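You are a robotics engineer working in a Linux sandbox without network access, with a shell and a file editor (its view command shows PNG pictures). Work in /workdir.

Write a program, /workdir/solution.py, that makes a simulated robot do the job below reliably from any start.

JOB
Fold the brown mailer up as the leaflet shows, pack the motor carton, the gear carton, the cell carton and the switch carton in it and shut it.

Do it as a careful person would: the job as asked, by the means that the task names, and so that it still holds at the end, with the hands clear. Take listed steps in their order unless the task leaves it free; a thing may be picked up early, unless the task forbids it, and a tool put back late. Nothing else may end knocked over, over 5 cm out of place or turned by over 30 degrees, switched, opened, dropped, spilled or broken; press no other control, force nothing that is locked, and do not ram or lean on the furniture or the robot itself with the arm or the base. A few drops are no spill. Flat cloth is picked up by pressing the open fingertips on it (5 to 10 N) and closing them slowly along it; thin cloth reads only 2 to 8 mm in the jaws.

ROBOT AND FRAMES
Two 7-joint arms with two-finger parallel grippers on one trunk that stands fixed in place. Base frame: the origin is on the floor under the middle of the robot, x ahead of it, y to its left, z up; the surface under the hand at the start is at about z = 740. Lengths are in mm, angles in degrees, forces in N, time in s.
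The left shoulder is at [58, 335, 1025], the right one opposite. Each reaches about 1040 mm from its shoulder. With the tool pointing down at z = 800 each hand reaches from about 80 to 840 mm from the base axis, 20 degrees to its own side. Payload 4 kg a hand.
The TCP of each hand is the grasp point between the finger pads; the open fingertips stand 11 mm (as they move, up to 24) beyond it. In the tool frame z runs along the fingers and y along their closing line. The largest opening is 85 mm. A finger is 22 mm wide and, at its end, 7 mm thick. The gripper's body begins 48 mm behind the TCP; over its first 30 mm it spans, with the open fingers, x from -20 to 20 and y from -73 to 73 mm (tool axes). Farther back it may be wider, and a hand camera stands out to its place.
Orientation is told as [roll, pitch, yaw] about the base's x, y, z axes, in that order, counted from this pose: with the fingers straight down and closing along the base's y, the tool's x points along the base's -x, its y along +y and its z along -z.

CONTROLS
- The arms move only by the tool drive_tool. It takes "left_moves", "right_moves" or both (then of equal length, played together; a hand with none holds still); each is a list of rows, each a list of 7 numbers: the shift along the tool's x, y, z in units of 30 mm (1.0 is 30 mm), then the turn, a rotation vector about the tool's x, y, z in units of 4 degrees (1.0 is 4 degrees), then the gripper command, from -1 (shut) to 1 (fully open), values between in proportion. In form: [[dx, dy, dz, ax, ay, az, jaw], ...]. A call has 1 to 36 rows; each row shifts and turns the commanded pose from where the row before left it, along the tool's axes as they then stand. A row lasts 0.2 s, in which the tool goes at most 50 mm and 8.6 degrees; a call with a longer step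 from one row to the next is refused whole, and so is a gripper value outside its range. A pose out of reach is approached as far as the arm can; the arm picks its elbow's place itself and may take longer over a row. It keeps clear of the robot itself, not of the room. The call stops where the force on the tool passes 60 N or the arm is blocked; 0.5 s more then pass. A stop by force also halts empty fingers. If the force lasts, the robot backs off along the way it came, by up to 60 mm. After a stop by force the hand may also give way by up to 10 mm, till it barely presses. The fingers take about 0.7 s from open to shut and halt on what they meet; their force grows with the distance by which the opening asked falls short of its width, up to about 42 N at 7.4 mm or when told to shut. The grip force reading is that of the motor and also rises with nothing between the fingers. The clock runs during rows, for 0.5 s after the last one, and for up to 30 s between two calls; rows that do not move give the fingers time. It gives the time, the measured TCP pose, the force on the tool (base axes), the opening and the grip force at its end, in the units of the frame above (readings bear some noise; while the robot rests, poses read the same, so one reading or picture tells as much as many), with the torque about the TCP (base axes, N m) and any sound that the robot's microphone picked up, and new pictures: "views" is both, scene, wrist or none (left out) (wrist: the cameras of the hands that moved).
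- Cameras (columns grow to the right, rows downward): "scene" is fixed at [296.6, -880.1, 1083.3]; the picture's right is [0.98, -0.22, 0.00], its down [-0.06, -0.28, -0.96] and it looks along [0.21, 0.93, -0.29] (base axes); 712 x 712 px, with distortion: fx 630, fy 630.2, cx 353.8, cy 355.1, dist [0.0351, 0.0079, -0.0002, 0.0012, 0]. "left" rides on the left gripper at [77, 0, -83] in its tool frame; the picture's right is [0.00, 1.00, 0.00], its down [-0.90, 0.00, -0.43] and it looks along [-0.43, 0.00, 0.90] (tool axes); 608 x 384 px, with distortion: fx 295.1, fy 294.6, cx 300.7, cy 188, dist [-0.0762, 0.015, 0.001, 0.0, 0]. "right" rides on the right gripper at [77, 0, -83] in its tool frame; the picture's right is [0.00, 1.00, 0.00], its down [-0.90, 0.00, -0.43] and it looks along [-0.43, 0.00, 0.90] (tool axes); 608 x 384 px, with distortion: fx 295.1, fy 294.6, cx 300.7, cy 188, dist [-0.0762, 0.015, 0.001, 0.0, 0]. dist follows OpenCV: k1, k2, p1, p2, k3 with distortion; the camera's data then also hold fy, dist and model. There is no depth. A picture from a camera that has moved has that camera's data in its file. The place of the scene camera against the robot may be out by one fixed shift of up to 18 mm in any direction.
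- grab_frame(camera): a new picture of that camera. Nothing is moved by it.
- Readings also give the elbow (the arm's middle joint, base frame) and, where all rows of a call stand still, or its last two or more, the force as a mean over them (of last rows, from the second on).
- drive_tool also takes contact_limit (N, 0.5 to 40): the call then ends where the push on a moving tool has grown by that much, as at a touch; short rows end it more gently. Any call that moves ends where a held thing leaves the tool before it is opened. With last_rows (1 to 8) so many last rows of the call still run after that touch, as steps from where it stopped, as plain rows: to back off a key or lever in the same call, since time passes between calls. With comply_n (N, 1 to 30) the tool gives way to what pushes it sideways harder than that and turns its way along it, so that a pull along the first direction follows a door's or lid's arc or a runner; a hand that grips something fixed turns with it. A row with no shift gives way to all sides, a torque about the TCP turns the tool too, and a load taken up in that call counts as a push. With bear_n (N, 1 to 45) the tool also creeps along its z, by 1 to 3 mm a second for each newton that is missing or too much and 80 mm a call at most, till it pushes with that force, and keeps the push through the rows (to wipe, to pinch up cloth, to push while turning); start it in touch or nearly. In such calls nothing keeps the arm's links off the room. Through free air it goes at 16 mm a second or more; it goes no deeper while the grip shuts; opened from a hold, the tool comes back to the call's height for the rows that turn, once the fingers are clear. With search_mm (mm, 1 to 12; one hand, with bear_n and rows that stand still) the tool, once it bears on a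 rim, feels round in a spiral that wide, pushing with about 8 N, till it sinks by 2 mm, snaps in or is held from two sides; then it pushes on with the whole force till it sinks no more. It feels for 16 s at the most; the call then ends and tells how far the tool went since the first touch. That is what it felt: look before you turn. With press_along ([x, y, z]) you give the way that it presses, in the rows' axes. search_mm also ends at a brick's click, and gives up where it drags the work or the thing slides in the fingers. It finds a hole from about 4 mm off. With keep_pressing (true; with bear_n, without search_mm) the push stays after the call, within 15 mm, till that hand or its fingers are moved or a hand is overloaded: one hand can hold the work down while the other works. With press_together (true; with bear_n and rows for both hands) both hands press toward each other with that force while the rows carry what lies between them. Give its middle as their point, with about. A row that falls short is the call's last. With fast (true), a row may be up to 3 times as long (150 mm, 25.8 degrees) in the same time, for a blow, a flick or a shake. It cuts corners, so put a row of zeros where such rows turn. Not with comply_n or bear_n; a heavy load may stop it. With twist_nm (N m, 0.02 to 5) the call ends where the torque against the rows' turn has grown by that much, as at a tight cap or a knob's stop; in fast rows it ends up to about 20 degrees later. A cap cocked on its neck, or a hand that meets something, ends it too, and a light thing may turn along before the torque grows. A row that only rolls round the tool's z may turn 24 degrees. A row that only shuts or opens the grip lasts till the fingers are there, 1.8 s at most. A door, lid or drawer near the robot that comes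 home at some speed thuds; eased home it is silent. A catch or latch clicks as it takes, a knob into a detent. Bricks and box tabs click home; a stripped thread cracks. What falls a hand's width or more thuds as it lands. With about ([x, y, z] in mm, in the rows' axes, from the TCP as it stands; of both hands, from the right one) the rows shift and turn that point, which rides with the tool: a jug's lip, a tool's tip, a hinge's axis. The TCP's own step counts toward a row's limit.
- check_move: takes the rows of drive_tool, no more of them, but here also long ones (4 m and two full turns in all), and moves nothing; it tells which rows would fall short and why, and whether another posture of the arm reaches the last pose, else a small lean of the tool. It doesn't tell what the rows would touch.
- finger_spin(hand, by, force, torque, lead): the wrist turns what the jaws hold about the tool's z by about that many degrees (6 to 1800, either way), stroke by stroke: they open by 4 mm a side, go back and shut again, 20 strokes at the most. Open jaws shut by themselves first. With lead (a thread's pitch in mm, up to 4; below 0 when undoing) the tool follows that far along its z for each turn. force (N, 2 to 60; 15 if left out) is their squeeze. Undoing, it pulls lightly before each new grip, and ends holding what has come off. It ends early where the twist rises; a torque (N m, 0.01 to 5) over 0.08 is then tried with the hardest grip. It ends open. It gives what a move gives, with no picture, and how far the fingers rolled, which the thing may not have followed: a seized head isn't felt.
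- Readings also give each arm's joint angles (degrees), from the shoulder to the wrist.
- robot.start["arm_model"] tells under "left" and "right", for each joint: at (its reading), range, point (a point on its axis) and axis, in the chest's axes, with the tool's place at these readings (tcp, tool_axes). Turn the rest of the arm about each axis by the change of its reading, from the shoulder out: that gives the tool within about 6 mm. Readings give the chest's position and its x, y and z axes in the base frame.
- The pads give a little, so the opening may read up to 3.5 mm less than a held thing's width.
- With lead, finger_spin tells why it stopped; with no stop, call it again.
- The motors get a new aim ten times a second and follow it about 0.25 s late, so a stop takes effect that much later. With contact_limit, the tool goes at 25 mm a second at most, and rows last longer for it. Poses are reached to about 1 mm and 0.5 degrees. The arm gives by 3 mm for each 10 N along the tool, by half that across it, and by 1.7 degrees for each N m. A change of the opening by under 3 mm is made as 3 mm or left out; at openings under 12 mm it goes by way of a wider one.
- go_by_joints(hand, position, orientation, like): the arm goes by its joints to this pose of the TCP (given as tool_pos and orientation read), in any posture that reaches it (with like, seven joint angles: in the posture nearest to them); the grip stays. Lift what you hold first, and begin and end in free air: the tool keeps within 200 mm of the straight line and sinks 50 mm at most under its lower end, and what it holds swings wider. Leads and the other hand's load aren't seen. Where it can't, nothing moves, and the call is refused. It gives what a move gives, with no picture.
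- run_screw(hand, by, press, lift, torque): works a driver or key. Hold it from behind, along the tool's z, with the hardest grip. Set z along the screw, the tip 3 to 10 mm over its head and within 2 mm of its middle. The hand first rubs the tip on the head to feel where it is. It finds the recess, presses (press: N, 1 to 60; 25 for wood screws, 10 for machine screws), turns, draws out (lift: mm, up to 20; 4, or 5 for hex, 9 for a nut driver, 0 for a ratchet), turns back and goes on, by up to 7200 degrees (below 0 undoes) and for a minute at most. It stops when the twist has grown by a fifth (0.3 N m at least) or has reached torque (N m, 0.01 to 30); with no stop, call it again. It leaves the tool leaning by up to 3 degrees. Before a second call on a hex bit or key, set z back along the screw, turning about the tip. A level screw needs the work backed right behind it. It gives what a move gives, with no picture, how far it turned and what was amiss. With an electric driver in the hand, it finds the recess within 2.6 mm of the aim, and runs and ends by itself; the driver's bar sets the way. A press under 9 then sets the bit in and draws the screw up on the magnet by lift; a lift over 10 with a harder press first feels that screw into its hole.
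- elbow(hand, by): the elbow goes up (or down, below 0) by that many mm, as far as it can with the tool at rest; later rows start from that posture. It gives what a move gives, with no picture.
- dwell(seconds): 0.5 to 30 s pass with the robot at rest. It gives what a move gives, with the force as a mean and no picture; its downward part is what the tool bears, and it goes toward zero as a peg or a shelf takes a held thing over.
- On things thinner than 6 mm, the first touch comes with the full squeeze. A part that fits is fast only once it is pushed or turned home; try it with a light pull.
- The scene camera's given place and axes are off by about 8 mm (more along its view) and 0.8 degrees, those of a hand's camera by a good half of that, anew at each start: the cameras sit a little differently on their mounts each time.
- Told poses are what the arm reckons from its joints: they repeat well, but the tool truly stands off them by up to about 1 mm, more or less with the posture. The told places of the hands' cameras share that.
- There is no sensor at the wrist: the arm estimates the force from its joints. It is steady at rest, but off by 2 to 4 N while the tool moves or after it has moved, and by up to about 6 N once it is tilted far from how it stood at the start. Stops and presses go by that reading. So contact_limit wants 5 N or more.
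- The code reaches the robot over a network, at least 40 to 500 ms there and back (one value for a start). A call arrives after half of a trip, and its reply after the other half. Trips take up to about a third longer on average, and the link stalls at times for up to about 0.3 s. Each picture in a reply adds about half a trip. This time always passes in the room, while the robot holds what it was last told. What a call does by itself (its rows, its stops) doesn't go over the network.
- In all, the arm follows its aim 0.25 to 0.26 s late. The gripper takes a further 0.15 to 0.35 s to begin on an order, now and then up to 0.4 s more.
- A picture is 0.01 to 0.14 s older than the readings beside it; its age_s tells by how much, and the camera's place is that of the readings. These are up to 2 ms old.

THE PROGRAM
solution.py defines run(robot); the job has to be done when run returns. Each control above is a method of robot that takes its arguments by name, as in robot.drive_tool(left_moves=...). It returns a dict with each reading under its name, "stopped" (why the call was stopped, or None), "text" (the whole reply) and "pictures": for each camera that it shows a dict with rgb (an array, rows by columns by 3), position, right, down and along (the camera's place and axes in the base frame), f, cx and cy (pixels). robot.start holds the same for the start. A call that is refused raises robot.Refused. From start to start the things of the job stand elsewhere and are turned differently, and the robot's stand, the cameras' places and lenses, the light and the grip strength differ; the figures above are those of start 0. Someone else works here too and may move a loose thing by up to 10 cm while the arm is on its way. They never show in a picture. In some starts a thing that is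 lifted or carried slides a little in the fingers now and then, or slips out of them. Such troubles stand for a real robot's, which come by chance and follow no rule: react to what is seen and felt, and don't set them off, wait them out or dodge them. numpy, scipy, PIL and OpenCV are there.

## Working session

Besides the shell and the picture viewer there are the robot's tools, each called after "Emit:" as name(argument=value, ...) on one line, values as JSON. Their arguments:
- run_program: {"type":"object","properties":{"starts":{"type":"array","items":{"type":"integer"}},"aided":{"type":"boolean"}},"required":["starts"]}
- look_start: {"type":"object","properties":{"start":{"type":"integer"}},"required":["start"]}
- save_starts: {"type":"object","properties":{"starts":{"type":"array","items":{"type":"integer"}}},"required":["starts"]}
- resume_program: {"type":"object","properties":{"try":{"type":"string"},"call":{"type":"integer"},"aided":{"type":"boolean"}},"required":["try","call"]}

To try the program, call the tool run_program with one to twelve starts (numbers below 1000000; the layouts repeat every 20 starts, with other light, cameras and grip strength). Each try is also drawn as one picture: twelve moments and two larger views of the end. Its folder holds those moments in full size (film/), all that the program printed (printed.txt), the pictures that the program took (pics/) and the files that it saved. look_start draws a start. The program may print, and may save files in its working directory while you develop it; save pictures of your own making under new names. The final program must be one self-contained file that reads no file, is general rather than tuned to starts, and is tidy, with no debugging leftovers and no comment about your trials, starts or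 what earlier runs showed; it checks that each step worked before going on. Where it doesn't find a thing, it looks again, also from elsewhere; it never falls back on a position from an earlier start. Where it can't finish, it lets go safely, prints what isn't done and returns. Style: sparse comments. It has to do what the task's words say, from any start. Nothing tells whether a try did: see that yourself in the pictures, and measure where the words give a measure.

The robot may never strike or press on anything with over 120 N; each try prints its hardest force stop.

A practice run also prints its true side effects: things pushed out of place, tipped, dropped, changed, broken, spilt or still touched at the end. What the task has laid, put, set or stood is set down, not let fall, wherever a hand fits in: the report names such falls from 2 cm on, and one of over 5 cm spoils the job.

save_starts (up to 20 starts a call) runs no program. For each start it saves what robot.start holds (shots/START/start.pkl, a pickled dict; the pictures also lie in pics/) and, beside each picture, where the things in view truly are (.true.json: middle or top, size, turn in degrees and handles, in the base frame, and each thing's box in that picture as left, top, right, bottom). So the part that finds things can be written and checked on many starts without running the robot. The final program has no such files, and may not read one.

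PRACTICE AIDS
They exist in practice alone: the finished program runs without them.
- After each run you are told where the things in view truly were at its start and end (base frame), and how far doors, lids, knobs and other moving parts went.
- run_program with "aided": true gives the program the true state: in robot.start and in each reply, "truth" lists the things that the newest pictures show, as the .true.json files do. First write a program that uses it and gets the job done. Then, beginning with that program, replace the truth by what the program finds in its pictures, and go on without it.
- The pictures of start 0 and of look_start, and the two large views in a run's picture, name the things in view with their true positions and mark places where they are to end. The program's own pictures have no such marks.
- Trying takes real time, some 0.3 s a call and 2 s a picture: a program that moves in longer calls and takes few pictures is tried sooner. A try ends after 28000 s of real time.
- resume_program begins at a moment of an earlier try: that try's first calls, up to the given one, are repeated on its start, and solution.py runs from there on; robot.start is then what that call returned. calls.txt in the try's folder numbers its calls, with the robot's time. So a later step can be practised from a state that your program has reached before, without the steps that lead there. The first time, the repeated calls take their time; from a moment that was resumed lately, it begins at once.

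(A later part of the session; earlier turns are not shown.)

```bash
cd /workdir && cat st.py
```

```text
# Poses and looks

HINGE, LID, TUCK = A(0, 56.5, 1.4), A(0, 56.5, 59.6), A(0, 56.5, 169.3)
FRONT, BACK = ('wall', -1), ('wall', 1)


def ray(a):
    return A(0, -cs(a)[0], cs(a)[1])


def slope(a):
    return ray(90 - a)


def wall_tool(h, phi, lean=0):
    """Fingers along a front wall that stands at phi, camera to the middle."""
    return rx(90 - phi) @ ry(h * lean) @ axes((0, 0, -1), (-h, 0, 0))


def side_tool(h, tilt, ahead=0):
    """Camera to the front, wrist leaning to the hand's own side and swung to the front."""
    return rz(-h * ahead) @ ry(h * tilt) @ axes((0, 0, -1), (0, -1, 0))


def parked(h):
    return A(310 * h, -20, 320), wall_tool(h, 90), 0


def park(b, *hands):
    for h in hands:
        b.swing(h, b.home, parked(h))


def lookout(R, aim, far=400, w=0):
    return A(*aim) - R @ A(77 - 0.23 * far, 0, 0.97 * far - 83), R, w


def side_views(b, F, hands=HAND, far=400):
    """Parked hands lean in for a picture each of what lies at F, with their jaws open and out of the way."""
    E = Frame(*F.o[:2], -90)
    b.go({h: b.by(h, 0, 0, 0, w=85) + E(lookout(wall_tool(h, 90, 30), (20 * h, 10, 30), far, 85)) + WAIT
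          for h in hands})
    views = [b.view(h) for h in hands]
    b.go({h: b.by(h, 0, 0, 0, w=0) + b.home(parked(h)) for h in hands})
    return views


def front_views(b, F):
    for h in HAND:
        b.swing(h, Frame(*F.o[:2], -90), lookout(side_tool(h, 0), (120 * h, 0, 0), 430), 6)
    views = [b.view(h) for h in HAND]
    park(b, *HAND)
    return views


def look(b, m):
    if not (m.see(side_views(b, m.F)) or m.see(front_views(b, b.home)) or m.see(side_views(b, b.home, far=480))):
        raise Failed('the mailer is not found in the shape it should have')


def seek(b, names):
    """Rough frames of these cartons."""
    found = {}
    for u, v in ((0, 0), (0, 130), (0, -110), (-170, 0), (60, 0)):
        b.go({h: b.home(shifted(parked(h), u * h, v, 0)) for h in HAND})
        for view in [b.view(h) for h in HAND]:
            for name in names:
                C = find_carton(view, name)
                if C and (name not in found or C.misfit < found[name].misfit):
                    found[name] = C
        if len(found) == len(names):
            b.go({h: b.home(parked(h)) for h in HAND})
            return found
    raise Failed('not found: the carton of the ' + ', '.join(set(names) - set(found)))


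def survey(b):
    """Chooses the place of work between the trays, finds the blank, and learns the cameras' errors from it."""
    park(b, *HAND)
    cartons = seek(b, CARTONS)
    ys = sorted(C.o[1] for C in cartons.values())
    middle = sum(max(zip(ys, ys[1:]), key=np.diff)) / 2
    b.home = Frame(b.home.o[0], np.clip(np.clip(middle, -45, 75), middle - 45, middle + 45), -90)
    m = Mailer(b.home)
    for _ in range(3):
        views = side_views(b, m.F) + front_views(b, m.F)
        m.F = b.home
        m.search(views, 260, 180)
        if m.fit(views, calibrate=True) > 0.7:
            m.first_views = views
            return m, cartons
        m.F = b.home
        for error in b.camera_error.values():
            error[:] = 0
    raise Failed('the blank is not found')


def press(b, F, h, P, *drag, force=25, via=(0, 0, 40)):
    b.go(h, F(shifted(P, *via), P))
    b.go(h, WAIT * 2 + F(*[shifted(P, u, v, 0) for u, v in drag]) + WAIT,
         bear_n=force, press_along=(-P[1][2]).tolist(), keep_pressing=True)


def on_front(h, phi, w=0, u=58, lean=10):
    return tip(A(h * u, -56.5, 1.4) + 26 * ray(phi), wall_tool(h, phi, lean), w)


def hold_front(b, F, h, phi, *where):
    P = on_front(h, phi, 45 if phi == 90 else 60, *where)
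    b.swing(h, F, backed(P, 110), -5)
    b.go(h, F(backed(P, 55)))
    b.go(h, F(P, on_front(h, phi, 0, *where)) + WAIT * 3, v=20)
    b.check_grip(h, 'the front wall', 1.5, 5)


def slide(b, m, h, pose, to):
    """Hand h, which holds the mailer at this pose, moves it over the table to another frame."""
    b.go(h, [E(pose)[0] for E in m.F.toward(to, 5, (0, 0, 0))], v=20, turn=4)
    m.F = to
    return to


def leave_front(b, F, h, phi, *where):
    P = on_front(h, phi, 30 if phi == 90 else 50, *where)
    clear = tip((140 * h, -75, 150), wall_tool(h, 90), 30)
    b.go(h, F(on_front(h, phi, 0, *where), P) + WAIT * 2 + F(backed(P, 50), backed(P, 70), clear))


# Front and back wall

def on_arc(h, a, phi, sink=0, w=0):
    """Holding the front wall at phi while the floor stands at a about the back crease."""
    return shifted(on_front(h, phi, w, lean=0), *(A(0, 113, 0) + (113 - sink) * ray(a)))


def presser(h, back):
    return tip((30 * h, 98, 9), ry(20 * h) @ rx(-back) @ axes((0, 0, -1), (0, 1, 0)))


def lift_front(b, m, h):
    """The other hand bears on the back wall. Hand h lifts the front edge by friction till the floor stays up,
    then gets a finger under it and pinches the front wall."""
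    def edge(a, r, z=0):
        return tip(HINGE + A(h * 32, 0, z) + r * ray(a), wall_tool(h, 85), 60, (0, -1, 0))

    def under(a, r, w):
        return tip(HINGE + A(h * 58, 0, 0) + r * ray(a) - 29 * ray(80), wall_tool(h, 80), w, (0, -1, 0))

    B = presser(-h, 4)
    for _ in range(3):
        F = m.F
        b.go({h: F(edge(0, 178, 130)), -h: F(shifted(B, -45 * h, 0, 120))})
        views = [b.view(g) for g in HAND]
        m.refine(views)
        if not m.see(views):
            raise Failed('the blank is no longer under the hands')
        if m.F.near(F, 8, 3):
            break
    F = m.F
    b.go({h: F(edge(0, 178, 30)), -h: F(shifted(B, 0, 0, 40))})
    press(b, F, -h, B, (0, -6))
    m.expect({FRONT: 25, BACK: 0})
    b.go(h, F(edge(0, 178, 5), edge(0, 178, -3.2)) + WAIT + F(edge(0, 163, -3.2)) + WAIT, v=9)
    b.go(h, F(*[edge(a, 163 + a / 40, -1) for a in (2, 6, 12, 20, 30, 40, 50, 60, 70, 78)]), v=31)
    b.go(h, F(edge(76, 195), edge(55, 215), shifted(under(22, 196, 85), 0, 0, 50), under(22, 196, 85)))
    b.go(h, F(under(30, 170, 85), under(40, 169, 70), under(50, 169, 48), under(58, 169, 30), under(64, 169, 16),
              on_arc(h, 62, 77)) + WAIT * 3, v=10)
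    b.check_grip(h, 'the front wall', 1.5, 5)
    b.go(h, F(on_arc(h, 48, 72), on_arc(h, 32, 68)), v=25)
    b.go(-h, b.by(-h, 0, 0, 30) + b.by(-h, 0, 0, 100) + b.home(shifted(parked(-h), 0, 0, -60)))


def crease_walls(b, m):
    """Carries the blank by its front wall, folds the floor over the back crease and lays it down at home."""
    h = 1 if m.F.yaw > -118 else -1
    if m.angles[FRONT] > 30:
        hold_front(b, m.F, h, 60, 58, 0)
    else:
        lift_front(b, m, h)
    yaw, B, held = -90 - 35 * h, presser(-h, 20), on_arc(h, 32, 68)
    x, y, _ = A(np.clip(m.F.place((0, 60, 0))[0] - 20, 400, 442), b.home.o[1], 0) - rz(yaw) @ A(0, 45, 0)
    G = Frame(x, y, yaw)

    def arc(*rows):
        return [on_arc(h, *row) for row in rows]

    b.go(h, [E(shifted(held, 0, 0, 40))[0] for E in m.F.toward(G, 7)] + G(held), v=30, turn=6)
    m.F = G
    b.check_grip(h, 'the front wall', 1.5, 5)
    b.swing(-h, G, shifted(presser(-h, 0), -60 * h, 0, 150), 0)
    press(b, G, -h, B)
    b.go(h, G(*arc((48, 72), (60, 76), (70, 80, 1), (78, 86, 2), (86, 92, 4), (93, 96, 6))))
    b.go(-h, b.by(-h, 0, 0, 18) + G(shifted(B, 0, 12, 40), shifted(presser(-h, 0), -110 * h, 20, 170)), v=30)
    b.go(h, G(*arc((102, 100, 6), (112, 105, 6), (122, 110, 5), (131, 115, 3), (139, 119, 1), (146, 122))))
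    m.expect({FRONT: 65, BACK: 72, 'lid': 0})
    park(b, -h)
    b.wait(2)
    b.go(h, G(*arc((130, 112), (115, 100, -2), (100, 90, -4), (85, 84, -4), (70, 80, -2), (55, 78), (40, 78),
                   (25, 80))))
    b.go(h, [E(on_arc(h, 25, 80, -8))[0] for E in G.toward(b.home, 5, (0, 0, 0))]
         + b.home(*arc((25, 80), (12, 84), (0, 90), (0, 108))), v=30, turn=6)
    m.F = b.home
    b.check_grip(h, 'the front wall', 1.5, 5)
    b.wait(4)
    leave_front(b, b.home, h, 76)
    park(b, h)


# Ears and side walls

def ear_path(h, e):
    way = []
    for t in np.linspace(0, 145, 9):
        c, s = cs(t)
        n, R = A(h * s, e * c, 0), side_tool(h, 45, 8 + 17 * t / 145 if e > 0 else 0)
        reach = max(-n @ R @ (x, y, z) for x in (-11, 11) for y, z in ((-7, 0), (7, 0), (-13, -6), (13, -6)))
        way.append(tip(A(85 * h, 56.5 * e, 24) + 36 * A(h * c, -e * s, 0) + (1.4 + reach) * n, R))
    return way


def fold_ears(b, F, h):
    P, Q = ear_path(h, 1), ear_path(h, -1)
    b.swing(h, F, shifted(P[0], 70 * h, 10, 130), 6)
    b.go(h, F(shifted(P[0], 55 * h, 16, 20), shifted(P[0], 35 * h, 16, 0), shifted(P[0], 0, 14, 0)))
    b.go(h, F(*P) + WAIT * 3, v=15)
    b.go(h, F(shifted(P[-1], 25 * h, -5, 10), shifted(P[-1], 75 * h, -25, 45),
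              shifted(Q[0], 35 * h, -14, 45), shifted(Q[0], 0, -12, 0)))
    b.go(h, F(*Q) + WAIT * 3, v=15)
    b.go(h, F(shifted(Q[-1], 25 * h, 5, 10), shifted(Q[-1], 75 * h, 5, 50), shifted(Q[-1], 130 * h, 20, 105)))


def under_side(h, *rows):
    return [tip((h * u, 0, z), side_tool(h, tilt), w, (-h, 0, 0)) for u, z, tilt, w in rows]


def crease_side(b, m, h):
    """Hand h folds its side's ears in, gets under the side while the other lifts the box, and creases it."""
    where = 16, 15
    hold = on_front(-h, 80, 0, *where)
    hold_front(b, m.F, -h, 76, *where)
    F = slide(b, m, -h, on_front(-h, 93, 0, *where), b.home)
    m.expect({('ear', 1, h): 75, ('ear', -1, h): 80})
    fold_ears(b, F, h)
    m.expect({('outer', h): 42})
    lifted = shifted(turned(hold, ry(-5 * h), (0, 0, 0)), 0, 0, 42)
    b.go({-h: F(hold, lifted), h: F(*under_side(h, (232, 130, 42, 0)))})
    b.go(h, F(*under_side(h, (228, 32, 42, 0), (222, 21, 42, 0), (192, 18, 45, 0))))
    b.go({-h: F(shifted(hold, 0, 0, 20), shifted(hold, 0, 0, -1)),
          h: F(*under_side(h, (188, 24, 47, 0), (174, 36, 51, 0)))}, v=8)
    b.go(h, F(*under_side(h, (152, 57, 55, 0), (130, 70, 56, 0), (106, 74, 58, 0), (81, 72, 59, 0))) + WAIT * 18, v=12)
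    b.go(h, F(*under_side(h, (130, 68, 56, 0), (165, 52, 55, 0), (215, 57, 50, 0), (235, 140, 45, 0))))
    leave_front(b, F, -h, 76, *where)
    park(b, *HAND)


def on_side(h, u=85, z=22, w=0):
    return tip((h * u, 10, z), axes((0, *cs(-55)), (0, 1, 0)), w)


def leave_side(b, F, h, P):
    b.go(h, F(P) + WAIT * 2 + F(shifted(P, 0, -25, 75), shifted(P, 70 * h, -50, 130)))


def lock_frame(b, h):
    """Where hand h can roll its side without its wrist's limit driving its elbow at the other arm."""
    x, y, _ = b.home.o
    return Frame(x, max(y - 50, -45) if h > 0 else y + 10, 12 * h - 90)


def square(b, m, h):
    """Hand h drags the back wall upright by its ear and bears on both ears; the other clamps the far ears' tips."""
    hold_front(b, m.F, -h, 76)
    F = slide(b, m, -h, on_front(-h, 87.4), lock_frame(b, h))
    P = tip((92 * h, 20, 66), wall_tool(h, 90, 6), 66)
    b.swing(h, F, shifted(P, 40 * h, -20, 110), -5)
    b.go(h, F(shifted(P, -32 * h, -8, 50)))
    press(b, F, h, P, (-4 * h, -8), (-7 * h, -17), (-7 * h, -27), (-7 * h, -23), force=14, via=(-32 * h, -2, 2))
    b.go(h, WAIT * 5, bear_n=20, press_along=(-P[1][2]).tolist(), keep_pressing=True)
    P = on_front(-h, 90, 50)
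    b.go(-h, F(P) + WAIT * 2 + F(shifted(backed(P, 45), 0, -10, 0), shifted(backed(P, 80), -60 * h, -20, 30)))
    P = on_side(-h, 88, w=34)
    b.swing(-h, F, shifted(P, -30 * h, -50, 130), -5)
    b.go(-h, F(shifted(P, 0, -25, 70), P))
    b.go(-h, F(on_side(-h, w=20), on_side(-h)) + WAIT * 3, v=5)
    b.check_grip(-h, 'the pair of ears', 1.5, 7)
    if not 68 < F.local(b.measured(h)[0])[2] < 75:
        raise Failed('the fingers do not bear on the upright ears')
    b.go(h, b.by(h, 0, 0, 20) + b.by(h, *F.M @ (60 * h, -30, 100)))


def roll(b, m, h):
    """Raises the outer wall, rolls the inner one over the ears between the open jaws, and snaps its tabs home."""
    def over(tilt, w, u=92, z=30):
        return tip((h * u, 0, z), side_tool(h, tilt), w, (h, 0, 0))

    def deep(z, tilt, w):
        return tip(A(h * 90, 0, z + 36) + 36 * side_tool(h, tilt)[:, 2], side_tool(h, tilt), w, (h, 0, 0))

    F, z = m.F, np.clip(122 * cs(m.angles['outer', h])[1] - 20, 18, 40)
    m.expect({('outer', h): 90, ('top', h): 86, ('inner', h): 94})
    b.swing(h, F, under_side(h, (228, 150, 45, 0))[0], 6)
    b.go(h, F(*under_side(h, (228, z + 20, 46, 0), (212, z + 2, 46, 0), (186, z, 47, 0), (174, 38, 51, 0))))
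    b.go(h, F(*under_side(h, (152, 57, 55, 0), (130, 72, 56, 22), (110, 80, 58, 42), (88, 82, 59, 50))) + WAIT, v=10)
    b.go(h, F(over(58, 50), over(47, 50), over(38, 46), over(30, 42), over(22, 37), over(12, 33)) + WAIT * 5
         + F(over(2, 27), over(-2, 31, 91, 14)), v=10, turn=4)
    b.go(h, F(deep(15, 1, 23), deep(17, 2, 15)) + WAIT * 2, v=2)
    clicks = b.clicks
    b.go(h, F(deep(16, -5, 15), deep(15, -8, 15), deep(14, -11, 15), deep(13, -14, 15), deep(12, -16, 15)), turn=0.8)
    for z, tilt in ((12, -16), (10, -12), (8, -10), (13, -16), (9, -12)):
        if b.clicks < clicks + 2:
            b.go(h, F(deep(z, tilt, 15)) + WAIT * 10, turn=0.8)
    P = tip((h * 84.7, 0, 16), side_tool(h, 0), 40)
    b.go(h, F(deep(12, -10, 30), P, shifted(P, 0, 0, 65)))
    P = tip((h * 84.7, 0, 67), side_tool(h, 0))
    b.go(h, F(shifted(P, 0, 0, 15)) + WAIT * 2)
    press(b, F, h, P, force=20)
    b.go(h, F(shifted(P, 0, 0, 20), shifted(P, 90 * h, -30, 110)))


def lock_first(b, m, h):
    square(b, m, h)
    m.expect({FRONT: 89, BACK: 89, ('ear', 1, h): 90, ('ear', -1, h): 90})
    roll(b, m, h)
    leave_side(b, m.F, -h, on_side(-h, 87, w=28))
    park(b, *HAND)


def lock_second(b, m, h):
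    P, held = on_side(-h, 84.7, 17, 45), on_side(-h, 84.7, 17)
    b.swing(-h, m.F, shifted(P, -30 * h, -50, 120), -15)
    b.go(-h, m.F(shifted(P, 0, -25, 60), P, held) + WAIT * 2, v=20)
    b.check_grip(-h, 'the finished side', 7, 12)
    slide(b, m, -h, held, lock_frame(b, h))
    m.expect({('ear', 1, h): 90, ('ear', -1, h): 90})
    roll(b, m, h)
    leave_side(b, slide(b, m, -h, held, b.home), -h, on_side(-h, 84.7, 17, 40))
    park(b, *HAND)


# Cartons

SLOTS = dict(motor=(-22, 21, -32), gear=(22, 24, 32), cell=(0, -27, 0), switch=(0, 22, 0))  # set down at, pushed by


def grip_frame(C, F, h, across):
    """Of the carton's two frames in which the jaws close along x, the one that suits the arm and clears the lid."""
    shoulder = A(58, -335 * h, C.o[2])
    radial = np.degrees(np.arctan2(*(C.o - shoulder)[1::-1])) - 90
    least = (h * (radial - C.yaw - 90 * across) + 10) % 180 - 10

    def rated(turn):
        K = Frame(*C.o[:2], radial - h * turn, C.o[2])
        reach = np.linalg.norm(K.place((0, -106 * across, 0)) - shoulder)
        u, v, _ = F.local(K.place((0, -120, 0)))
        strain = max(abs(reach - 490) - 150, 0) + max(abs(turn - 112) - 97, 0) / 4
        return strain + 300 * (abs(u) < 160 and -85 < v < 105), K

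    return min(rated(least), rated(least + 180), key=lambda pair: pair[0])[1]


class Grip:
    """Hand h's hold on a carton, across its width or else by its ends. In its frame K the jaws close along x."""

    def __init__(self, b, h, name, across):
        self.b, self.h, self.name, self.across = b, h, name, across
        self.R, self.K, self.w = rx(20 * across) @ side_tool(h, 0), None, None

    def __call__(self, x, y, z, gap=None):
        """The hand's pose with the carton's foot at this place. With a gap the jaws stand that much wider."""
        P = tip((0, 2 * self.across, 7 + self.across), self.R, self.w)
        return shifted(P, x, y, z, w=0 if gap is None else self.w + gap)

    def hover(self, C, F):
        """Comes down over the carton look by look, and gives it as last seen."""
        self.K, self.w = grip_frame(C, F, self.h, self.across), C.size[self.across]
        self.b.swing(self.h, self.K, self(0, 0, 120), 6)
        for z in (120, 40, 40, 40):
            self.b.go(self.h, self.K(self(0, 0, z, 26)))
            C, before = find_carton(self.b.view(self.h), self.name), self.K
            if C:
                turn = (C.yaw + 90 * self.across - before.yaw + 90) % 180 - 90
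                self.K, self.w = Frame(*C.o[:2], before.yaw + turn, C.o[2]), C.size[self.across]
            if not C or not self.K.near(before, 40, 30):
                raise Failed('it is no longer under the hand')
            if z < 100 and self.K.near(before, 5, 5):
                break
        return C

    def neighbour(self):
        """Another carton on which a finger would come down, or None."""
        fingers = self.K.o[:2], (self.w + 46, 30), self.K.yaw
        for N in [find_carton(self.b.views[-1], name) for name in CARTONS if name != self.name]:
            if N and cv2.rotatedRectangleIntersection((N.o[:2], N.size[:2], N.yaw), fingers)[0]:
                return N

    def take(self):
        self.b.go(self.h, self.K(self(0, 0, 35, 26)))
        if not self.b.go(self.h, self.K(self(0, 0, 0, 26)), contact_limit=10):
            raise Failed('the fingers touched something')
        self.carry(self.K(self(0, 0, 0)) + WAIT * 4)

    def carry(self, way):
        self.b.go(self.h, way, v=35)
        self.b.check_grip(self.h, f'the {self.name} carton', self.w - 4, self.w + 3)

    def set_down(self, F, x, y, z):
        """Lowers the carton to z or till it touches, and gives the height of its foot."""
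        self.b.go(self.h, F(self(x, y, z)), contact_limit=10)
        return F.local(self.b.measured(self.h)[0])[2] - self(0, 0, 0)[0][2]


def set_apart(b, m, grip, C, N):
    """Takes carton C by its other sides and moves it away from its neighbour N."""
    h, away = grip.h, grip.K.M[:, 0] * -25 * np.sign(grip.K.local(N.o)[0])
    b.go(h, grip.K(grip(0, 0, 120)))
    park(b, h)
    grip = Grip(b, h, grip.name, not grip.across)
    grip.hover(C, m.F)
    grip.take()
    x, y, _ = away @ grip.K.M
    grip.carry(grip.K(grip(0, 0, 10), grip(x, y, 10)))
    height = grip.set_down(grip.K, x, y, 0)
    b.go(h, grip.K(grip(x, y, height, 8)) + WAIT * 4 + grip.K(grip(x, y, 120, 8)), v=20)
    park(b, h)


def inside(m, C):
    return C is not None and (np.abs(m.F.local(C.o)[:2]) < (72, 48)).all()


def packed(b, m, name):
    return any(inside(m, find_carton(view, name)) for view in b.views)


def pack(b, m, name, seen):
    """Picks a carton up, sets it down in its slot and pushes it aside to leave room for the fingers next time."""
    def behind(gap, z):
        return tip((u - np.sign(push) * (grip.w / 2 + 13 + gap), v + 2, z), grip.R)

    C = seen.pop(name, None) or seek(b, [name])[name]
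    if inside(m, C):
        return
    h, (u, v, push) = 1 if C.o[1] < m.F.o[1] else -1, SLOTS[name]
    grip = Grip(b, h, name, name != 'cell')
    C, N = grip.hover(C, m.F), grip.neighbour()
    if N:
        return set_apart(b, m, grip, C, N)
    grip.take()
    side = Frame(*m.F.place((280 * h, -10, 0))[:2], m.F.yaw - 20 * h)
    way = [E(grip(0, 0, 45))[0] for E in grip.K.toward(side, 5, (0, 0, 0))]
    try:
        grip.carry(way)
        if not m.see(side_views(b, m.F, [-h])):
            raise Failed('the box is not found')
        F = m.F
        grip.carry(F(grip(200 * h, -10, 82)))
        grip.carry(F(grip(u, -10, 82), grip(u, v, 72)))
        height = grip.set_down(F, u, v, 2)
        if height > 30:
            b.go(h, F(grip(u, v, 90), grip(u, -10, 90), grip(200 * h, -10, 90)))
            raise Failed('it does not go down')
    except Failed:
        if b.width(h) > 10:
            b.go(h, b.by(h, 0, 0, 10) + way[::-1], v=35)
            grip.set_down(grip.K, 0, 0, -4)
        raise
    b.go(h, F(grip(u, v, max(height, 2.5), 5)) + WAIT * 4 + F(grip(u, v, height + 24, 5)), v=12)
    if push and height < 10:
        b.go(h, F(behind(5, C.size[2] + 20)) + WAIT * 2 + F(behind(5, 11)), v=15)
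        b.go(h, F(behind(-abs(push), 11), behind(3 - abs(push), 14)), v=7)
    b.go(h, b.by(h, 0, 0, 40) + F(grip(u / 2, 0, 125)))
    b.view(h)
    b.go(h, side(grip(0, 0, 150)))
    park(b, h)


# Lid

def on_wing(h, a, w=0):
    return turned(tip((106 * h, 56.5, 128), wall_tool(h, 90, 25), w), rz(-h * a), (77.2 * h, 56.5, 0))


def take_wing(b, F, h):
    P = on_wing(h, 0, 50)
    b.swing(h, F, shifted(backed(P, 100), 0, -10, 0), -5)
    b.go(h, F(backed(P, 60), P, on_wing(h, 0)) + WAIT * 3, v=20)
    b.check_grip(h, 'the wing', 1.5, 5)


def crease_tuck(b, m):
    def bent(a, w=0):
        return turned(shifted(P, 0, 0, 0, w=w), rx(a), TUCK)

    F, P = m.F, tip((48, 56.5, 194), wall_tool(1, 90, 86) @ rz(180))
    b.swing(1, F, shifted(backed(P, 90), 0, 0, 20), -5)
    b.go(1, F(backed(P, 55, 50), backed(P, 0, 50), P) + WAIT * 3, v=20)
    b.check_grip(1, 'the tuck flap', 1.5, 5)
    m.expect({'tuck': 30})
    b.go(1, F(*[bent(a) for a in range(15, 91, 15)]) + WAIT * 5, turn=6)
    Q = bent(40, 30)
    b.go(1, F(bent(65), bent(42), Q) + WAIT * 2 + F(backed(Q, 60), shifted(backed(Q, 100), 0, 20, 30)), turn=6)


def crease_flaps(b, m):
    """Bends the tuck flap while the front wall is held, then each wing while the other one is held."""
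    hold_front(b, m.F, -1, 90)
    F = slide(b, m, -1, on_front(-1, 90), b.home)
    crease_tuck(b, m)
    take_wing(b, F, 1)
    leave_front(b, F, -1, 90)
    take_wing(b, F, -1)
    for h in HAND:
        m.expect({('wing', h): 60})
        b.go(h, F(*[on_wing(h, a) for a in range(15, 121, 15)]) + WAIT * 7, turn=6)
        b.go(h, F(*[on_wing(h, a) for a in (100, 80, 60)]))
    for h in HAND:
        P = on_wing(h, 60, 26)
        b.go(h, F(P) + WAIT * 2 + F(backed(P, 60), shifted(backed(P, 70), 90 * h, 20, 10)), v=25)
    park(b, *HAND)


def astride(h, lid, out, r, off=0):
    """Open jaws over the edge between the lid and a wing: the inner fingertip bears on the lid, r from its crease."""
    lead = min(45, 82 - lid)
    p = LID + r * slope(lid) + (1.4 + 11 * cs(lead)[1] + off) * slope(lid - 90) + A(h * (52.6 + out), 0, 0)
    return tip(p, rx(lid + lead - 90) @ side_tool(h, 42) @ rz(180), 35, (-h, 0, 0))


def wings_in(b, m):
    """Both hands squeeze the wings in at their roots and lower the lid till the side walls hold them."""
    def both(*rows):
        return {h: F(*[astride(h, *row) for row in rows]) for h in HAND}

    F = m.F
    for h in HAND:
        b.swing(h, F, shifted(astride(h, 15, 70, 100, 50), 0, 0, 50), 6)
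    b.go(both((0, 50, 100, 12), (0, 16, 100, 4)))
    b.go(both((0, 8, 99, 2), (0, -6, 98, 1), (0, -6, 95)), v=4)
    m.expect({'lid': 46, ('wing', 1): 88, ('wing', -1): 88})
    b.go(both((10, -6, 94), (20, -6, 94), (33, -6, 94), (42, -6, 93), (50, -5, 91), (60, -1, 91), (70, 1, 92)), v=8)
    b.wait(6)
    b.go(both((66, 3, 94), (55, 6, 94), (45, 10, 94), (45, 70, 94, 50)), v=12)
    b.go({h: b.by(h, *F.M @ (60 * h, 0, 60)) for h in HAND})
    park(b, *HAND)


CURL = ((52, 30, 34, 5), (54, 45, 33, 5), (54, 60, 33, 6), (54, 80, 32, 8), (54, 100, 31, 10), (54, 118, 30, 12),
        (59, 122, 28, 12), (64, 124, 26, 12), (69, 122, 23, 12), (74, 117, 19, 12), (79, 110, 15, 12))


def tuck_in(b, m):
    """The left hand backs the box; the right one curls the tuck flap behind the front wall and presses the lid home."""
    def fork(lid, tuck, r, tilt):
        p = LID + 109.7 * slope(lid) + r * slope(lid + tuck) + 1.4 * slope(lid + tuck - 90)
        return tip(p, wall_tool(1, 90 - tilt) @ rz(180), 45, (0, -1, 0))

    F, B, P = m.F, tip((0, 65.5, 42), rx(-20) @ wall_tool(-1, 90, 25) @ rz(180)), fork(50, 25, 34, 5)
    b.swing(-1, F, shifted(B, -40, 30, 110), 6)
    b.go(-1, F(shifted(B, 0, 22, 40), shifted(B, 0, 15, 0), B), v=25)
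    b.swing(1, F, shifted(P, 0, 0, 80), -5)
    if m.angles['lid'] < 68:
        b.go(1, F(shifted(P, 0, 0, 30)))
        b.go(1, F(*[fork(*row) for row in CURL]), v=6)
        b.go(1, b.by(1, 0, 0, 3, w=58) + WAIT * 2 + b.by(1, 0, 0, 60, w=58))
    m.expect({'lid': 89, 'tuck': 91})
    P = tip((0, -35, 58), wall_tool(1, 90) @ rz(180))
    b.go(1, F(shifted(P, 0, 0, 75), shifted(P, 0, 0, 45)) + WAIT * 2)
    b.go(1, F(P), contact_limit=20)
    b.wait(4)
    b.go({1: b.by(1, 0, 0, 60) + b.by(1, *F.M @ (120, 0, 130)), -1: F(shifted(B, 0, 15, 0), shifted(B, -90, 30, 130))})
    park(b, *HAND)


def shut(b, m):
    """A lid that stands a little open shows only from low at the side."""
    b.swing(1, m.F, lookout(wall_tool(1, 90, 72), (0, -10, 50), 320), -5)
    b.view(1)
    park(b, 1)
    return m.see(b.views) and m.angles['lid'] > 84 and m.angles['tuck'] > 80


# The job

def withdraw(b):
    """Lets go with both hands and parks them, as far as they will go."""
    def loosen(h):
        w = min(b.width(h) + 20, 85)
        b.go(h, b.by(h, 0, 0, 0, w=w) + WAIT * 3 + [backed(b.pose[h], 50, w)], v=20)

    def rise(h):
        b.go(h, b.by(h, 0, 0, max(TABLE + 300 - b.pose[h][0][2], 0)))

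    b.sync(HAND)
    for move in (loosen, rise, lambda h: park(b, h)):
        for h in HAND:
            with suppress(Failed):
                move(h)


def step(b, m, what, action, done, tries=3):
    """Repeats an action till the look after it shows it done."""
    for _ in range(tries):
        try:
            action()
        except Failed as why:
            print(f'{what}: {why}')
            withdraw(b)
        look(b, m)
        if done():
            return
    raise Failed('it did not work')


def plan(b, m, seen):
    """The steps of the job: what each is, its action, and its test."""
    def past(least, *creases):
        return lambda: all(m.angles[crease] > least for crease in creases)

    def locked(h):
        if m.angles['outer', h] > 83:
            m.expect({('outer', h): 90, ('top', h): 86, ('inner', h): 94, FRONT: 89.5, BACK: 89.5,
                      ('ear', 1, h): 90, ('ear', -1, h): 90}, loose=False)
            return True

    yield 'raising the front and back walls', partial(crease_walls, b, m), past(48, FRONT, BACK)
    for h in (-1, 1):
        creases = ('outer', h), ('ear', 1, h), ('ear', -1, h)
        yield f'folding the {HAND[h]} ears in', partial(crease_side, b, m, h), past(25, *creases)
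    for h, lock in ((1, lock_first), (-1, lock_second)):
        yield f'locking the {HAND[h]} side', partial(lock, b, m, h), partial(locked, h)
    for name in CARTONS:
        yield f'packing the {name} carton', partial(pack, b, m, name, seen), partial(packed, b, m, name), 5
    wings = ('wing', 1), ('wing', -1)
    yield 'bending the flaps', partial(crease_flaps, b, m), past(40, *wings)
    yield 'putting the wings in', partial(wings_in, b, m), lambda: m.angles['lid'] > 33 and past(75, *wings)()
    yield 'shutting the lid', partial(tuck_in, b, m), partial(shut, b, m)


def run(robot):
    b, todo = Bot(robot), [('the whole job',)]
    try:
        m, seen = survey(b)
        todo = list(plan(b, m, seen))
        while todo:
            step(b, m, *todo[0])
            del todo[0]
        print('The mailer is folded, packed and shut.')
    except Exception as why:
        withdraw(b)
        print(f'Not done ({why}):', ', '.join(what for what, *_ in todo))
```

```bash
cd /workdir && cat vis.py && cat mock.py && cat lg.py && ls runs | tail -40
```

```text
# Sight. A shape is a list of convex solids, each given by its corners.

CARTONS = dict(motor=(58, 36, 22), gear=(48, 36, 20), cell=(56, 32, 18), switch=(52, 34, 18))
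COLOURS = dict(motor=(50, 1.0), gear=(128, 0.3), cell=(217, 0.44), switch=(5, 0.62))  # hue, strength
EAR = (85, 58.5), (139, 58.5), (139, 98), (112, 112), (85, 113)
WING = (77.2, 117), (100, 131), (115, 148), (127, 168), (127, 203), (77.2, 220)
FINGER = (6, 13, 16), (8, -6, 20), (16, -32, 28), (25, -55, 32)  # balls that cover it: y, z, radius


def panel(outline, *folds):
    X = np.array([(u, v, z) for u, v in outline for z in (0, 2.8)], float)
    for R, u, v in folds:
        X = (X - (u, v, 1.4)) @ R.T + (u, v, 1.4)
    return X


def mirrored(*half):
    return [*half, *[(-u, v) for u, v in half]]


def panels(a):
    """The mailer's shape for these angles of its creases. Wall 1 is the back one, wall -1 the front one."""
    wall = {e: (rx(e * a['wall', e]), 0, e * 56.5) for e in (1, -1)}
    lid = (rx(a['lid']), 0, 114.7), wall[1]
    shape = [panel(mirrored((88.2, -56.5), (88.2, 56.5))),
             panel(mirrored((77.2, 114.7), (77.2, 224.4)), *lid),
             panel(mirrored((73, 224.4), (73, 258), (68, 270), (56, 275.5)), (rx(a['tuck']), 0, 224.4), *lid)]
    shape += [panel(mirrored((85, e * 56.5), (85, e * 114.1 + 0.6)), wall[e]) for e in wall]
    for h in HAND:
        shape.append(panel([(h * u, v) for u, v in WING], (ry(-h * a['wing', h]), h * 77.2, 0), *lid))
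        shape += [panel([(h * u, e * v) for u, v in EAR], (ry(-h * a['ear', e, h]), h * 85, 0), wall[e]) for e in wall]
        folds = []
        for crease, *ends in (('outer', (88.2, 58), (146.2, 58)), ('top', (146.2, 55.5), (153.1, 55.5)),
                              ('inner', (153.1, 55.5), (210, 52))):
            folds.insert(0, (ry(-h * a[crease, h]), h * ends[0][0], 0))
            shape.append(panel([(h * u, e * v) for u, v in ends for e in wall], *folds))
    return shape


def block(length, width, height):
    return np.array([(u * length, v * width, z) for u in (-0.5, 0.5) for v in (-0.5, 0.5) for z in (0, height)])


class View:
    """A hand camera's picture. Its error holds what the camera's told place (mm) and axes (degrees) are out by,
    and casts gathers the colour casts of that camera's pictures."""

    def __init__(self, picture, error, casts, hands):
        self.picture, self.error, self.rgb = picture, error, picture['rgb']
        self.place = A(*picture['position'])
        self.axes = np.c_[picture['right'], picture['down'], picture['along']]
        self.free = np.ones(self.rgb.shape[:2], np.uint8)
        for p, R, w in hands:
            balls = [(0, s * (w / 2 + y), z, r) for s in (1, -1) for y, z, r in FINGER]
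            for *q, r in balls + [(80, 0, -92, 38)] + [(0, 0, z, 55) for z in range(-90, -340, -40)]:
                if self.scale(p + R @ q) * picture['f'] > r + 5:
                    middle = np.clip(self.project(p + R @ q), -5000, 5000).astype(int)
                    cv2.circle(self.free, middle.tolist(), int(r / self.scale(p + R @ q)), 0, -1)
        logs = np.log(cv2.GaussianBlur(self.rgb.astype(np.float32), (0, 0), 0.7) + 10)
        tint = logs - logs.mean(2, keepdims=True)
        plain = tint[self.free > 0]
        casts.append(np.median(plain[np.ptp(plain, axis=1) <= np.percentile(np.ptp(plain, axis=1), 60)], axis=0))
        self.tint = tint - np.median(casts, axis=0)
        self.brown = np.clip((self.tint[..., 0] - self.tint[..., 2]) / 0.6, 0, 1)

    def scale(self, X):
        """Millimetres to a pixel at these points."""
        return (X - self.place) @ self.axes[:, 2] / self.picture['f']

    def project(self, X):
        d = ((X - self.place) @ self.axes - self.error[:3]) @ Rot.from_rotvec(self.error[3:], degrees=True).as_matrix()
        x, y = (d[..., k] / np.maximum(d[..., 2], 5) for k in (0, 1))
        P, r = self.picture, np.minimum(x * x + y * y, 3)
        k1, k2, p1, p2, k3 = P['dist']
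        s = 1 + r * (k1 + r * (k2 + r * k3))
        return np.stack([P['f'] * (x * s + 2 * p1 * x * y + p2 * (r + 2 * x * x)) + P['cx'],
                         P['fy'] * (y * s + 2 * p2 * x * y + p1 * (r + 2 * y * y)) + P['cy']], -1)

    def on_plane(self, pixel, z):
        start = self.place + self.axes[:, 2] * 100
        return np.r_[least_squares(lambda xy: self.project(np.r_[xy, z]) - pixel, self.shadow(start, z)).x, z]

    def shadow(self, X, z=TABLE):
        """Where the lines of sight through points meet a level plane."""
        d = X - self.place
        return self.place[:2] + d[..., :2] * (z - self.place[2]) / np.minimum(d[..., 2:], -10)

    def sample(self, image, q):
        q = np.clip(q, -1000, 3000).astype(np.float32)
        return cv2.remap(image, q[..., 0], q[..., 1], cv2.INTER_LINEAR)

    def cover(self, F, shape):
        """The picture's pixels that the shape would fill."""
        mask = np.zeros_like(self.free)
        for X in shape:
            corners = np.clip(self.project(F.place(X)), -3000, 3000) * 8
            cv2.fillConvexPoly(mask, cv2.convexHull(corners.astype(np.int32)), 1, shift=3)
        return mask

    def edges(self, F, shape, reach):
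        """Points on the shape's outline (as weights of its corners), the card's edges next to them, their normals,
        and how many points were in sight."""
        corners, first, rows = F.place(np.vstack(shape)), 0, []
        for X in shape:
            hull = first + cv2.convexHull(self.shadow(F.place(X)).astype(np.float32), returnPoints=False)[:, 0]
            first += len(X)
            for i, j in zip(hull, np.roll(hull, -1)):
                n = int(np.linalg.norm(corners[i] - corners[j]) / 5)
                rows += [(i, j, (k + 0.5) / n) for k in range(n)]
        i, j, t = (np.array(column) for column in zip(*rows))
        weights = np.eye(first)[i] * (1 - t[:, None]) + np.eye(first)[j] * t[:, None]
        q = self.project(weights @ corners)
        normal = (self.project(weights @ corners + 0.02 * (corners[j] - corners[i])) - q)[:, ::-1] * (-1, 1)
        normal /= np.linalg.norm(normal, axis=1, keepdims=True) + 1e-9
        seen = self.sample(self.free * (1 - self.cover(F, shape)) * 255, (q + 3 * normal)[None])[0] > 250
        seen &= self.sample(self.free, (q - 4 * normal)[None])[0] > 0
        t = np.arange(-reach - 2.5, reach + 2.6, 0.25)
        profile = self.sample(self.brown, q[:, None] + t[:, None] * normal[:, None])
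        fall = cv2.filter2D(profile, -1, np.r_[np.ones(10), 0, -np.ones(10)][None] / 10)[:, 10:-10]
        best = fall.argmax(1)
        found = seen & (fall.max(1) > 0.35) & (best > 0) & (best < fall.shape[1] - 1)
        return weights[found], (q + t[best + 10, None] * normal)[found], normal[found], seen.sum()


class Mailer:
    """What is known of the mailer: its frame, the angles of its creases, and which of them are loose."""

    def __init__(self, F):
        self.F, self.angles, self.loose, self.first_views = F, defaultdict(float), [], []

    def expect(self, angles, loose=True):
        self.angles.update(angles)
        self.loose = [key for key in self.loose if key not in angles] + list(angles) * loose

    def search(self, views, reach, turn, cell=5):
        """Takes the frame within reach in which the shape best covers the brown of the pictures."""
        F, shape, half, span = self.F, panels(self.angles), 75, int(reach / cell)
        grid = np.arange(-half - span, half + span + 1) * cell
        X = np.stack(np.broadcast_arrays(F.o[0] + grid, F.o[1] + grid[:, None], TABLE), -1)
        maps, best = [view.sample((view.brown - 0.6) * view.free, view.project(X)) for view in views], -np.inf
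        for yaw in F.yaw + np.arange(-turn, turn + 1, 4):
            score = 0
            for view, brown in zip(views, maps):
                mask = np.zeros((2 * half + 1,) * 2, np.float32)
                for Y in shape:
                    corners = (view.shadow(Frame(*F.o[:2], yaw).place(Y)) - F.o[:2]) / cell + half
                    cv2.fillConvexPoly(mask, cv2.convexHull((corners * 8).astype(np.int32)), 1, shift=3)
                score = score + cv2.matchTemplate(brown, 2 * mask - cv2.dilate(mask, np.ones((11, 11))), cv2.TM_CCORR)
            _, top, _, at = cv2.minMaxLoc(score)
            if top > best:
                best, self.F = top, Frame(*F.o[:2] + (A(*at) - span) * cell, yaw)

    def bend(self, views):
        """Turns one loose crease after the other to where the shape best covers the brown."""
        gains = [(view.brown - 0.5) * view.free for view in views]

        def score(key, by):
            angles = self.angles.copy()
            angles[key] += by
            shape = panels(angles)
            return sum(gain[view.cover(self.F, shape) > 0].sum() for view, gain in zip(views, gains)) - 3 * abs(by)

        for turns in ((0, -80, -60, -45, -30, -20, -10, 10, 20, 35), (0, -10, -5, 5, 10)):
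            for key in self.loose:
                self.angles[key] += max((by for by in turns if -20 < self.angles[key] + by < 125 or not by),
                                        key=lambda by: score(key, by))

    def fit(self, views, calibrate=False):
        """Draws the shape's outline onto the card's edges; gives the share of it that agrees."""
        errors, n = list({id(view.error): view.error for view in views}.values()) * calibrate, 4 + len(self.loose)
        spread = np.r_[30, 30, 10, 1, [6] * len(self.loose), [4, 4, 4, 0.5, 0.5, 0.5] * len(errors)]
        prior = np.r_[self.F.o[:2], self.F.yaw, 0, [self.angles[key] for key in self.loose], np.zeros(6 * len(errors))]
        x = np.concatenate([prior[:n], *errors])

        def gaps(x):
            self.F = Frame(*x[:3])
            self.angles.update(zip(self.loose, x[4:n]))
            for k, error in enumerate(errors):
                error[:] = x[n + 6 * k:][:6]
            corners = self.F.place(np.vstack(panels(self.angles)))
            return np.concatenate([((view.project(weights @ corners) - q) * normal).sum(1) + x[3]
                                   for view, (weights, q, normal, _) in zip(views, found)])

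        for reach in (12, 8, 4, 3):
            found = [view.edges(self.F, panels(self.angles), reach) for view in views]
            x = least_squares(lambda x: np.r_[np.arcsinh(gaps(x) * 3 / reach) * reach / 3, (x - prior) / spread],
                              x, x_scale=spread, max_nfev=8).x
            off = np.abs(gaps(x))
        corners = self.F.place(np.vstack(panels(self.angles)))
        scale = np.concatenate([view.scale(row[0] @ corners) for view, row in zip(views, found)])
        return ((off < 1.5) | (off * scale < 2.2)).sum() / max(sum(row[-1] for row in found), 40)

    def refine(self, views):
        """Learns the cameras' errors better from close pictures, if the blank still lies as in the first ones."""
        first, self.first_views = self.first_views, []
        F, errors = self.F, [view.error.copy() for view in views]
        if first and self.fit(first) > self.fit(first + views, calibrate=True) + 0.04:
            self.F = F
            for view, error in zip(views, errors):
                view.error[:] = error

    def see(self, views):
        """Finds the mailer near where it was, or else farther off. False if the pictures don't bear it out."""
        F, angles = self.F, self.angles.copy()
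        for reach in (0, 140):
            if reach:
                self.search(views, reach, 40)
            self.bend(views)
            if self.fit(views) > 0.6:
                return True
            self.F, self.angles = F, angles.copy()
        return False


def blobs(view, name):
    """Convex outlines of the patches that have a carton's colour."""
    hue, strength = COLOURS[name]
    r, g, b = np.moveaxis(view.tint, -1, 0)
    colour = (r - (g + b) / 2 + 0.866j * (g - b)) * np.exp(-1j * np.radians(hue))
    in_hue = np.abs(np.angle(colour)) < (0.33 if hue < 90 else 0.6)
    for level in (0.25, 0.38, 0.52, 0.65):
        mask = in_hue & (colour.real - 0.8 * np.abs(colour.imag) > level * strength)
        mask = cv2.morphologyEx(mask.astype(np.uint8), cv2.MORPH_CLOSE, np.ones((3, 3)))
        for contour in cv2.findContours(mask, cv2.RETR_EXTERNAL, cv2.CHAIN_APPROX_SIMPLE)[0]:
            hull = cv2.convexHull(contour)[:, 0]
            if cv2.contourArea(hull) > 150:
                yield hull


class Carton(Frame):
    """A carton's frame (x along its length), its size as it lies, and how badly the picture fits that, in mm."""

    def __init__(self, x, y, yaw, foot, size, misfit):
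        super().__init__(x, y, yaw, foot)
        self.size, self.misfit = size, misfit


def find_carton(view, name, foot=TABLE + 4):
    """The carton, flat or on its side, or None."""
    def fit(hull, size):
        def gaps(x):
            corners = view.project(Frame(*x[:3], foot).place(block(*size)))
            return ((corners @ ways).max(0) - (hull @ ways).max(0) + x[3]) * scale

        middle = view.on_plane(hull.mean(0), foot + 10)
        scale = view.scale(middle)
        if not 600 < cv2.contourArea(hull) * scale ** 2 < 7000:
            return None
        start = min(([*middle[:2], yaw, 0] for yaw in range(0, 180, 15)), key=lambda x: np.var(gaps(x)))
        x = least_squares(gaps, start, loss='soft_l1', max_nfev=15).x
        misfit = np.sqrt(np.mean(gaps(x) ** 2)) + max(abs(x[3]) - 1.5, 0) * scale + (size[2] > size[1]) / 2
        return Carton(*x[:3], foot, size, misfit) if misfit < 3 else None

    (length, width, height), ways = CARTONS[name], np.array(cs(np.arange(0, 360, 15)))
    sizes = (length, width, height), (length, height, width)
    fits = [fit(hull, size) for hull in blobs(view, name) for size in sizes]
    return min(filter(None, fits), key=lambda C: C.misfit, default=None)
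import sys, pickle, numpy as np, importlib.util
from scipy.spatial.transform import Rotation as Rot
import chk
R0=np.diag([-1.,1,-1])
def where():
    f=sys._getframe(2)
    while f.f_code.co_name in('call','send','go','swing','press','park'): f=f.f_back
    return f'{f.f_code.co_name}:{f.f_lineno}'
class Mock:
    class Refused(Exception): pass
    def __init__(s, n=14):
        s.start=pickle.load(open(f'/workdir/shots/{n}/start.pkl','rb')); s.s=dict(s.start,stopped=None,text=''); s.t=0; s.q={h:s.s[h+'_joint angles'] for h in('left','right')}; s.n=0; s.log=[]; s.gaps=[]; s.worst=[]
        s.P={h:(np.array(s.s[h+'_tool_pos']),Rot.from_euler('xyz',s.s[h+'_orientation'],degrees=True).as_matrix()@R0,85) for h in s.q}
    def drive_tool(s, **k):
        s.n+=1; n=0; w={}; qs={}; s.at=where()
        for h in s.q:
            rows=k.get(h+'_moves')
            if not rows: continue
            p,R,g=s.P[h]; n=len(rows); worst=0; el=0; j6=j4=999; jump=0
            for r in rows:
                r=np.array(r); assert np.linalg.norm(r[:3])*30<=(150 if k.get('fast') else 50) and np.linalg.norm(r[3:6])*4<=(25.8 if k.get('fast') else 8.6),r
                p=p+R@r[:3]*30; R=R@Rot.from_rotvec(r[3:6]*4,degrees=True).as_matrix(); q,e=chk.track(h,p,R,s.q[h]); jump=float(max(jump,np.abs(q-s.q[h]).max())); s.q[h]=q; el=max(el,max(x[1] for x in chk.fk(h,q)[2][2:])); worst=float(max(worst,e)); j6=float(min(j6,q[5])); j4=float(min(j4,q[3])); g=(r[6]+1)*42.5
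                s.log.append((s.n,h,p,R,g)); w.setdefault(h,[]).append((p,R,g)); qs.setdefault(h,[]).append(q)
            s.P[h]=(p,R,g); s.s.update({h+'_tool_pos':p.round(1).tolist(),h+'_orientation':Rot.from_matrix(R@R0.T).as_euler('xyz',degrees=True).tolist(),h+'_joint angles':s.q[h].tolist(),h+'_grip_width':round(g,1)})
            s.worst.append((s.at,h,worst,j4,el,j6,jump))
            bad=bool(h=='left' and el>s.wall-65)
            if worst>1 or jump>30 or bad or j4<22: print(f'[{s.at} {h[0]}',*([f'ik{worst:.0f}',s.q[h].round().astype(int)]*(worst>1)+[f'j4={j4:.0f}']*(j4<22)+[f'jump{jump:.0f}']*(jump>30)+[f'wall{s.wall-el:.0f}']*bad),end='] ')
        d=999
        for i in range(n):
            Q=[w[h][i] if h in w else s.P[h] for h in s.q]
            if np.linalg.norm(Q[0][0]-Q[1][0])<330:
                X=[np.vstack(list(chk.grip(g).values()))[::7]@R.T+p for p,R,g in Q]; N=[np.concatenate([[k]*len(v) for k,v in chk.grip(g).items()])[::7] for p,R,g in Q]; D,I=chk.cKDTree(X[0]).query(X[1],distance_upper_bound=30); j=D.argmin()
                if D[j]<d: d=D[j]; who=f'row{i} L{N[0][I[j]]} R{N[1][j]}'
        G=min(chk.armgap(*[qs[h][i] if h in qs else s.q[h] for h in s.q]) for i in {*range(0,n,3),n-1}); s.gaps.append((s.at,G[0]))
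        if G[0]<125 and 'roll' not in s.at: print(f'[{s.at} arms {G[0]:.0f}]',end=' ')
        if d<12 and 'square' not in s.at: print(f'[{s.at} hands {d:.0f} {who}]',end=' ')
        s.t+=0.2*n+0.8; s.s['clock']=round(s.t,1); return dict(s.s)
    def go_by_joints(s, hand, position, orientation, like):
        h=hand; p=np.array(position); R=Rot.from_euler('xyz',orientation,degrees=True).as_matrix()@R0; s.q[h],e=chk.track(h,p,R,like); (e>1 or np.abs(s.q[h]-like).max()>25 or h=='left' and max(x[1] for x in chk.fk(h,s.q[h])[2][2:])>s.wall-65) and print('[swing',where(),h[0],np.round(like),round(e),end='] '); s.P[h]=(p,R,s.P[h][2]); s.t+=3
        s.s.update({h+'_tool_pos':position,h+'_orientation':orientation}); return dict(s.s)
    def elbow(s, hand, by): return dict(s.s)
    def dwell(s, seconds): s.t+=seconds; return dict(s.s)
    def grab_frame(s, camera): return dict(s.s)
if __name__=='__main__':
    src=''.join(open(f).read() for f in('core.py','vis.py','st.py'))
    for n in map(int,sys.argv[1:] or [14]):
        g={}; exec(compile(src,'solution.py','exec'),g); L=pickle.load(open('w/lay.pkl','rb'))[n]; Frame=g['Frame']; M=g['Mailer']
        g['Bot'].view=lambda b,h:None; g['Bot'].check_grip=lambda *a:None; M.see=lambda m,v:True; M.search=lambda *a:None
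        def fit(m,v,calibrate=False): m.F=Frame(*L['brown mailer']['centre'][:2],L['brown mailer']['yaw']); return 1
        M.fit=fit; g['find_carton']=lambda v,k,*a,**kw:g['Carton'](*L[k+' carton']['centre'][:2],L[k+' carton']['yaw'],744,g['CARTONS'][k],1); g['packed']=lambda *a:True
        r=Mock(n); r.wall=max(500,L['brown mailer']['centre'][1]+545,565+(min(L[k+' carton']['centre'][1] for k in('motor','switch'))+max(L[k+' carton']['centre'][1] for k in('gear','cell')))/2); print('start',n,end=' '); g['run'](r); print('time',round(r.t))
import sys,pickle,glob,numpy as np
# lg.py RUNDIR from to [q]
L=pickle.load(open(glob.glob(f'runs/{sys.argv[1]}*/log.pkl')[0],'rb')); a,b=map(int,sys.argv[2:4]); f=lambda v:' '.join('%.0f'%x for x in v); last={}
for n,at,t,why,H in L:
    if a<=n<=b:
        s=f'{n} {at} t{t:.0f}'
        for h,(p,c,F,w,q,el) in H.items():
            if h in last and np.allclose(last[h],np.r_[c,w],atol=.4) and np.linalg.norm(F)<5: continue
            s+=f" |{'R' if h>0 else 'L'} {f(p)}"+(f' e[{f(p-c)}]' if 'go_by' not in at and 2<np.linalg.norm(p-c)<70 else '')+(f' F[{f(F)}]' if np.linalg.norm(F)>3 else '')+f' w{w:.1f}'+(f' q[{f(q)}] el{el[1]:.0f}' if len(sys.argv)>4 else '')
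        print(s,(why or '')[:60])
    last={h:np.r_[v[1],v[3]] for h,v in H.items()}
047_start65
047_start68
047_start69
047_start70
047_start73
047_start74
047_start79
048_start61
049_start61
050_start61
051_start69
052_start80
052_start81
052_start82
052_start83
052_start84
052_start85
052_start86
052_start87
052_start88
052_start90
053_start86
054_start86
055_start86
056_start86
057_start106
057_start91
057_start92
057_start93
057_start94
057_start95
057_start96
057_start97
057_start98
057_start99
058_start86
059_start86
060_start86
061_start86
062_start86
```

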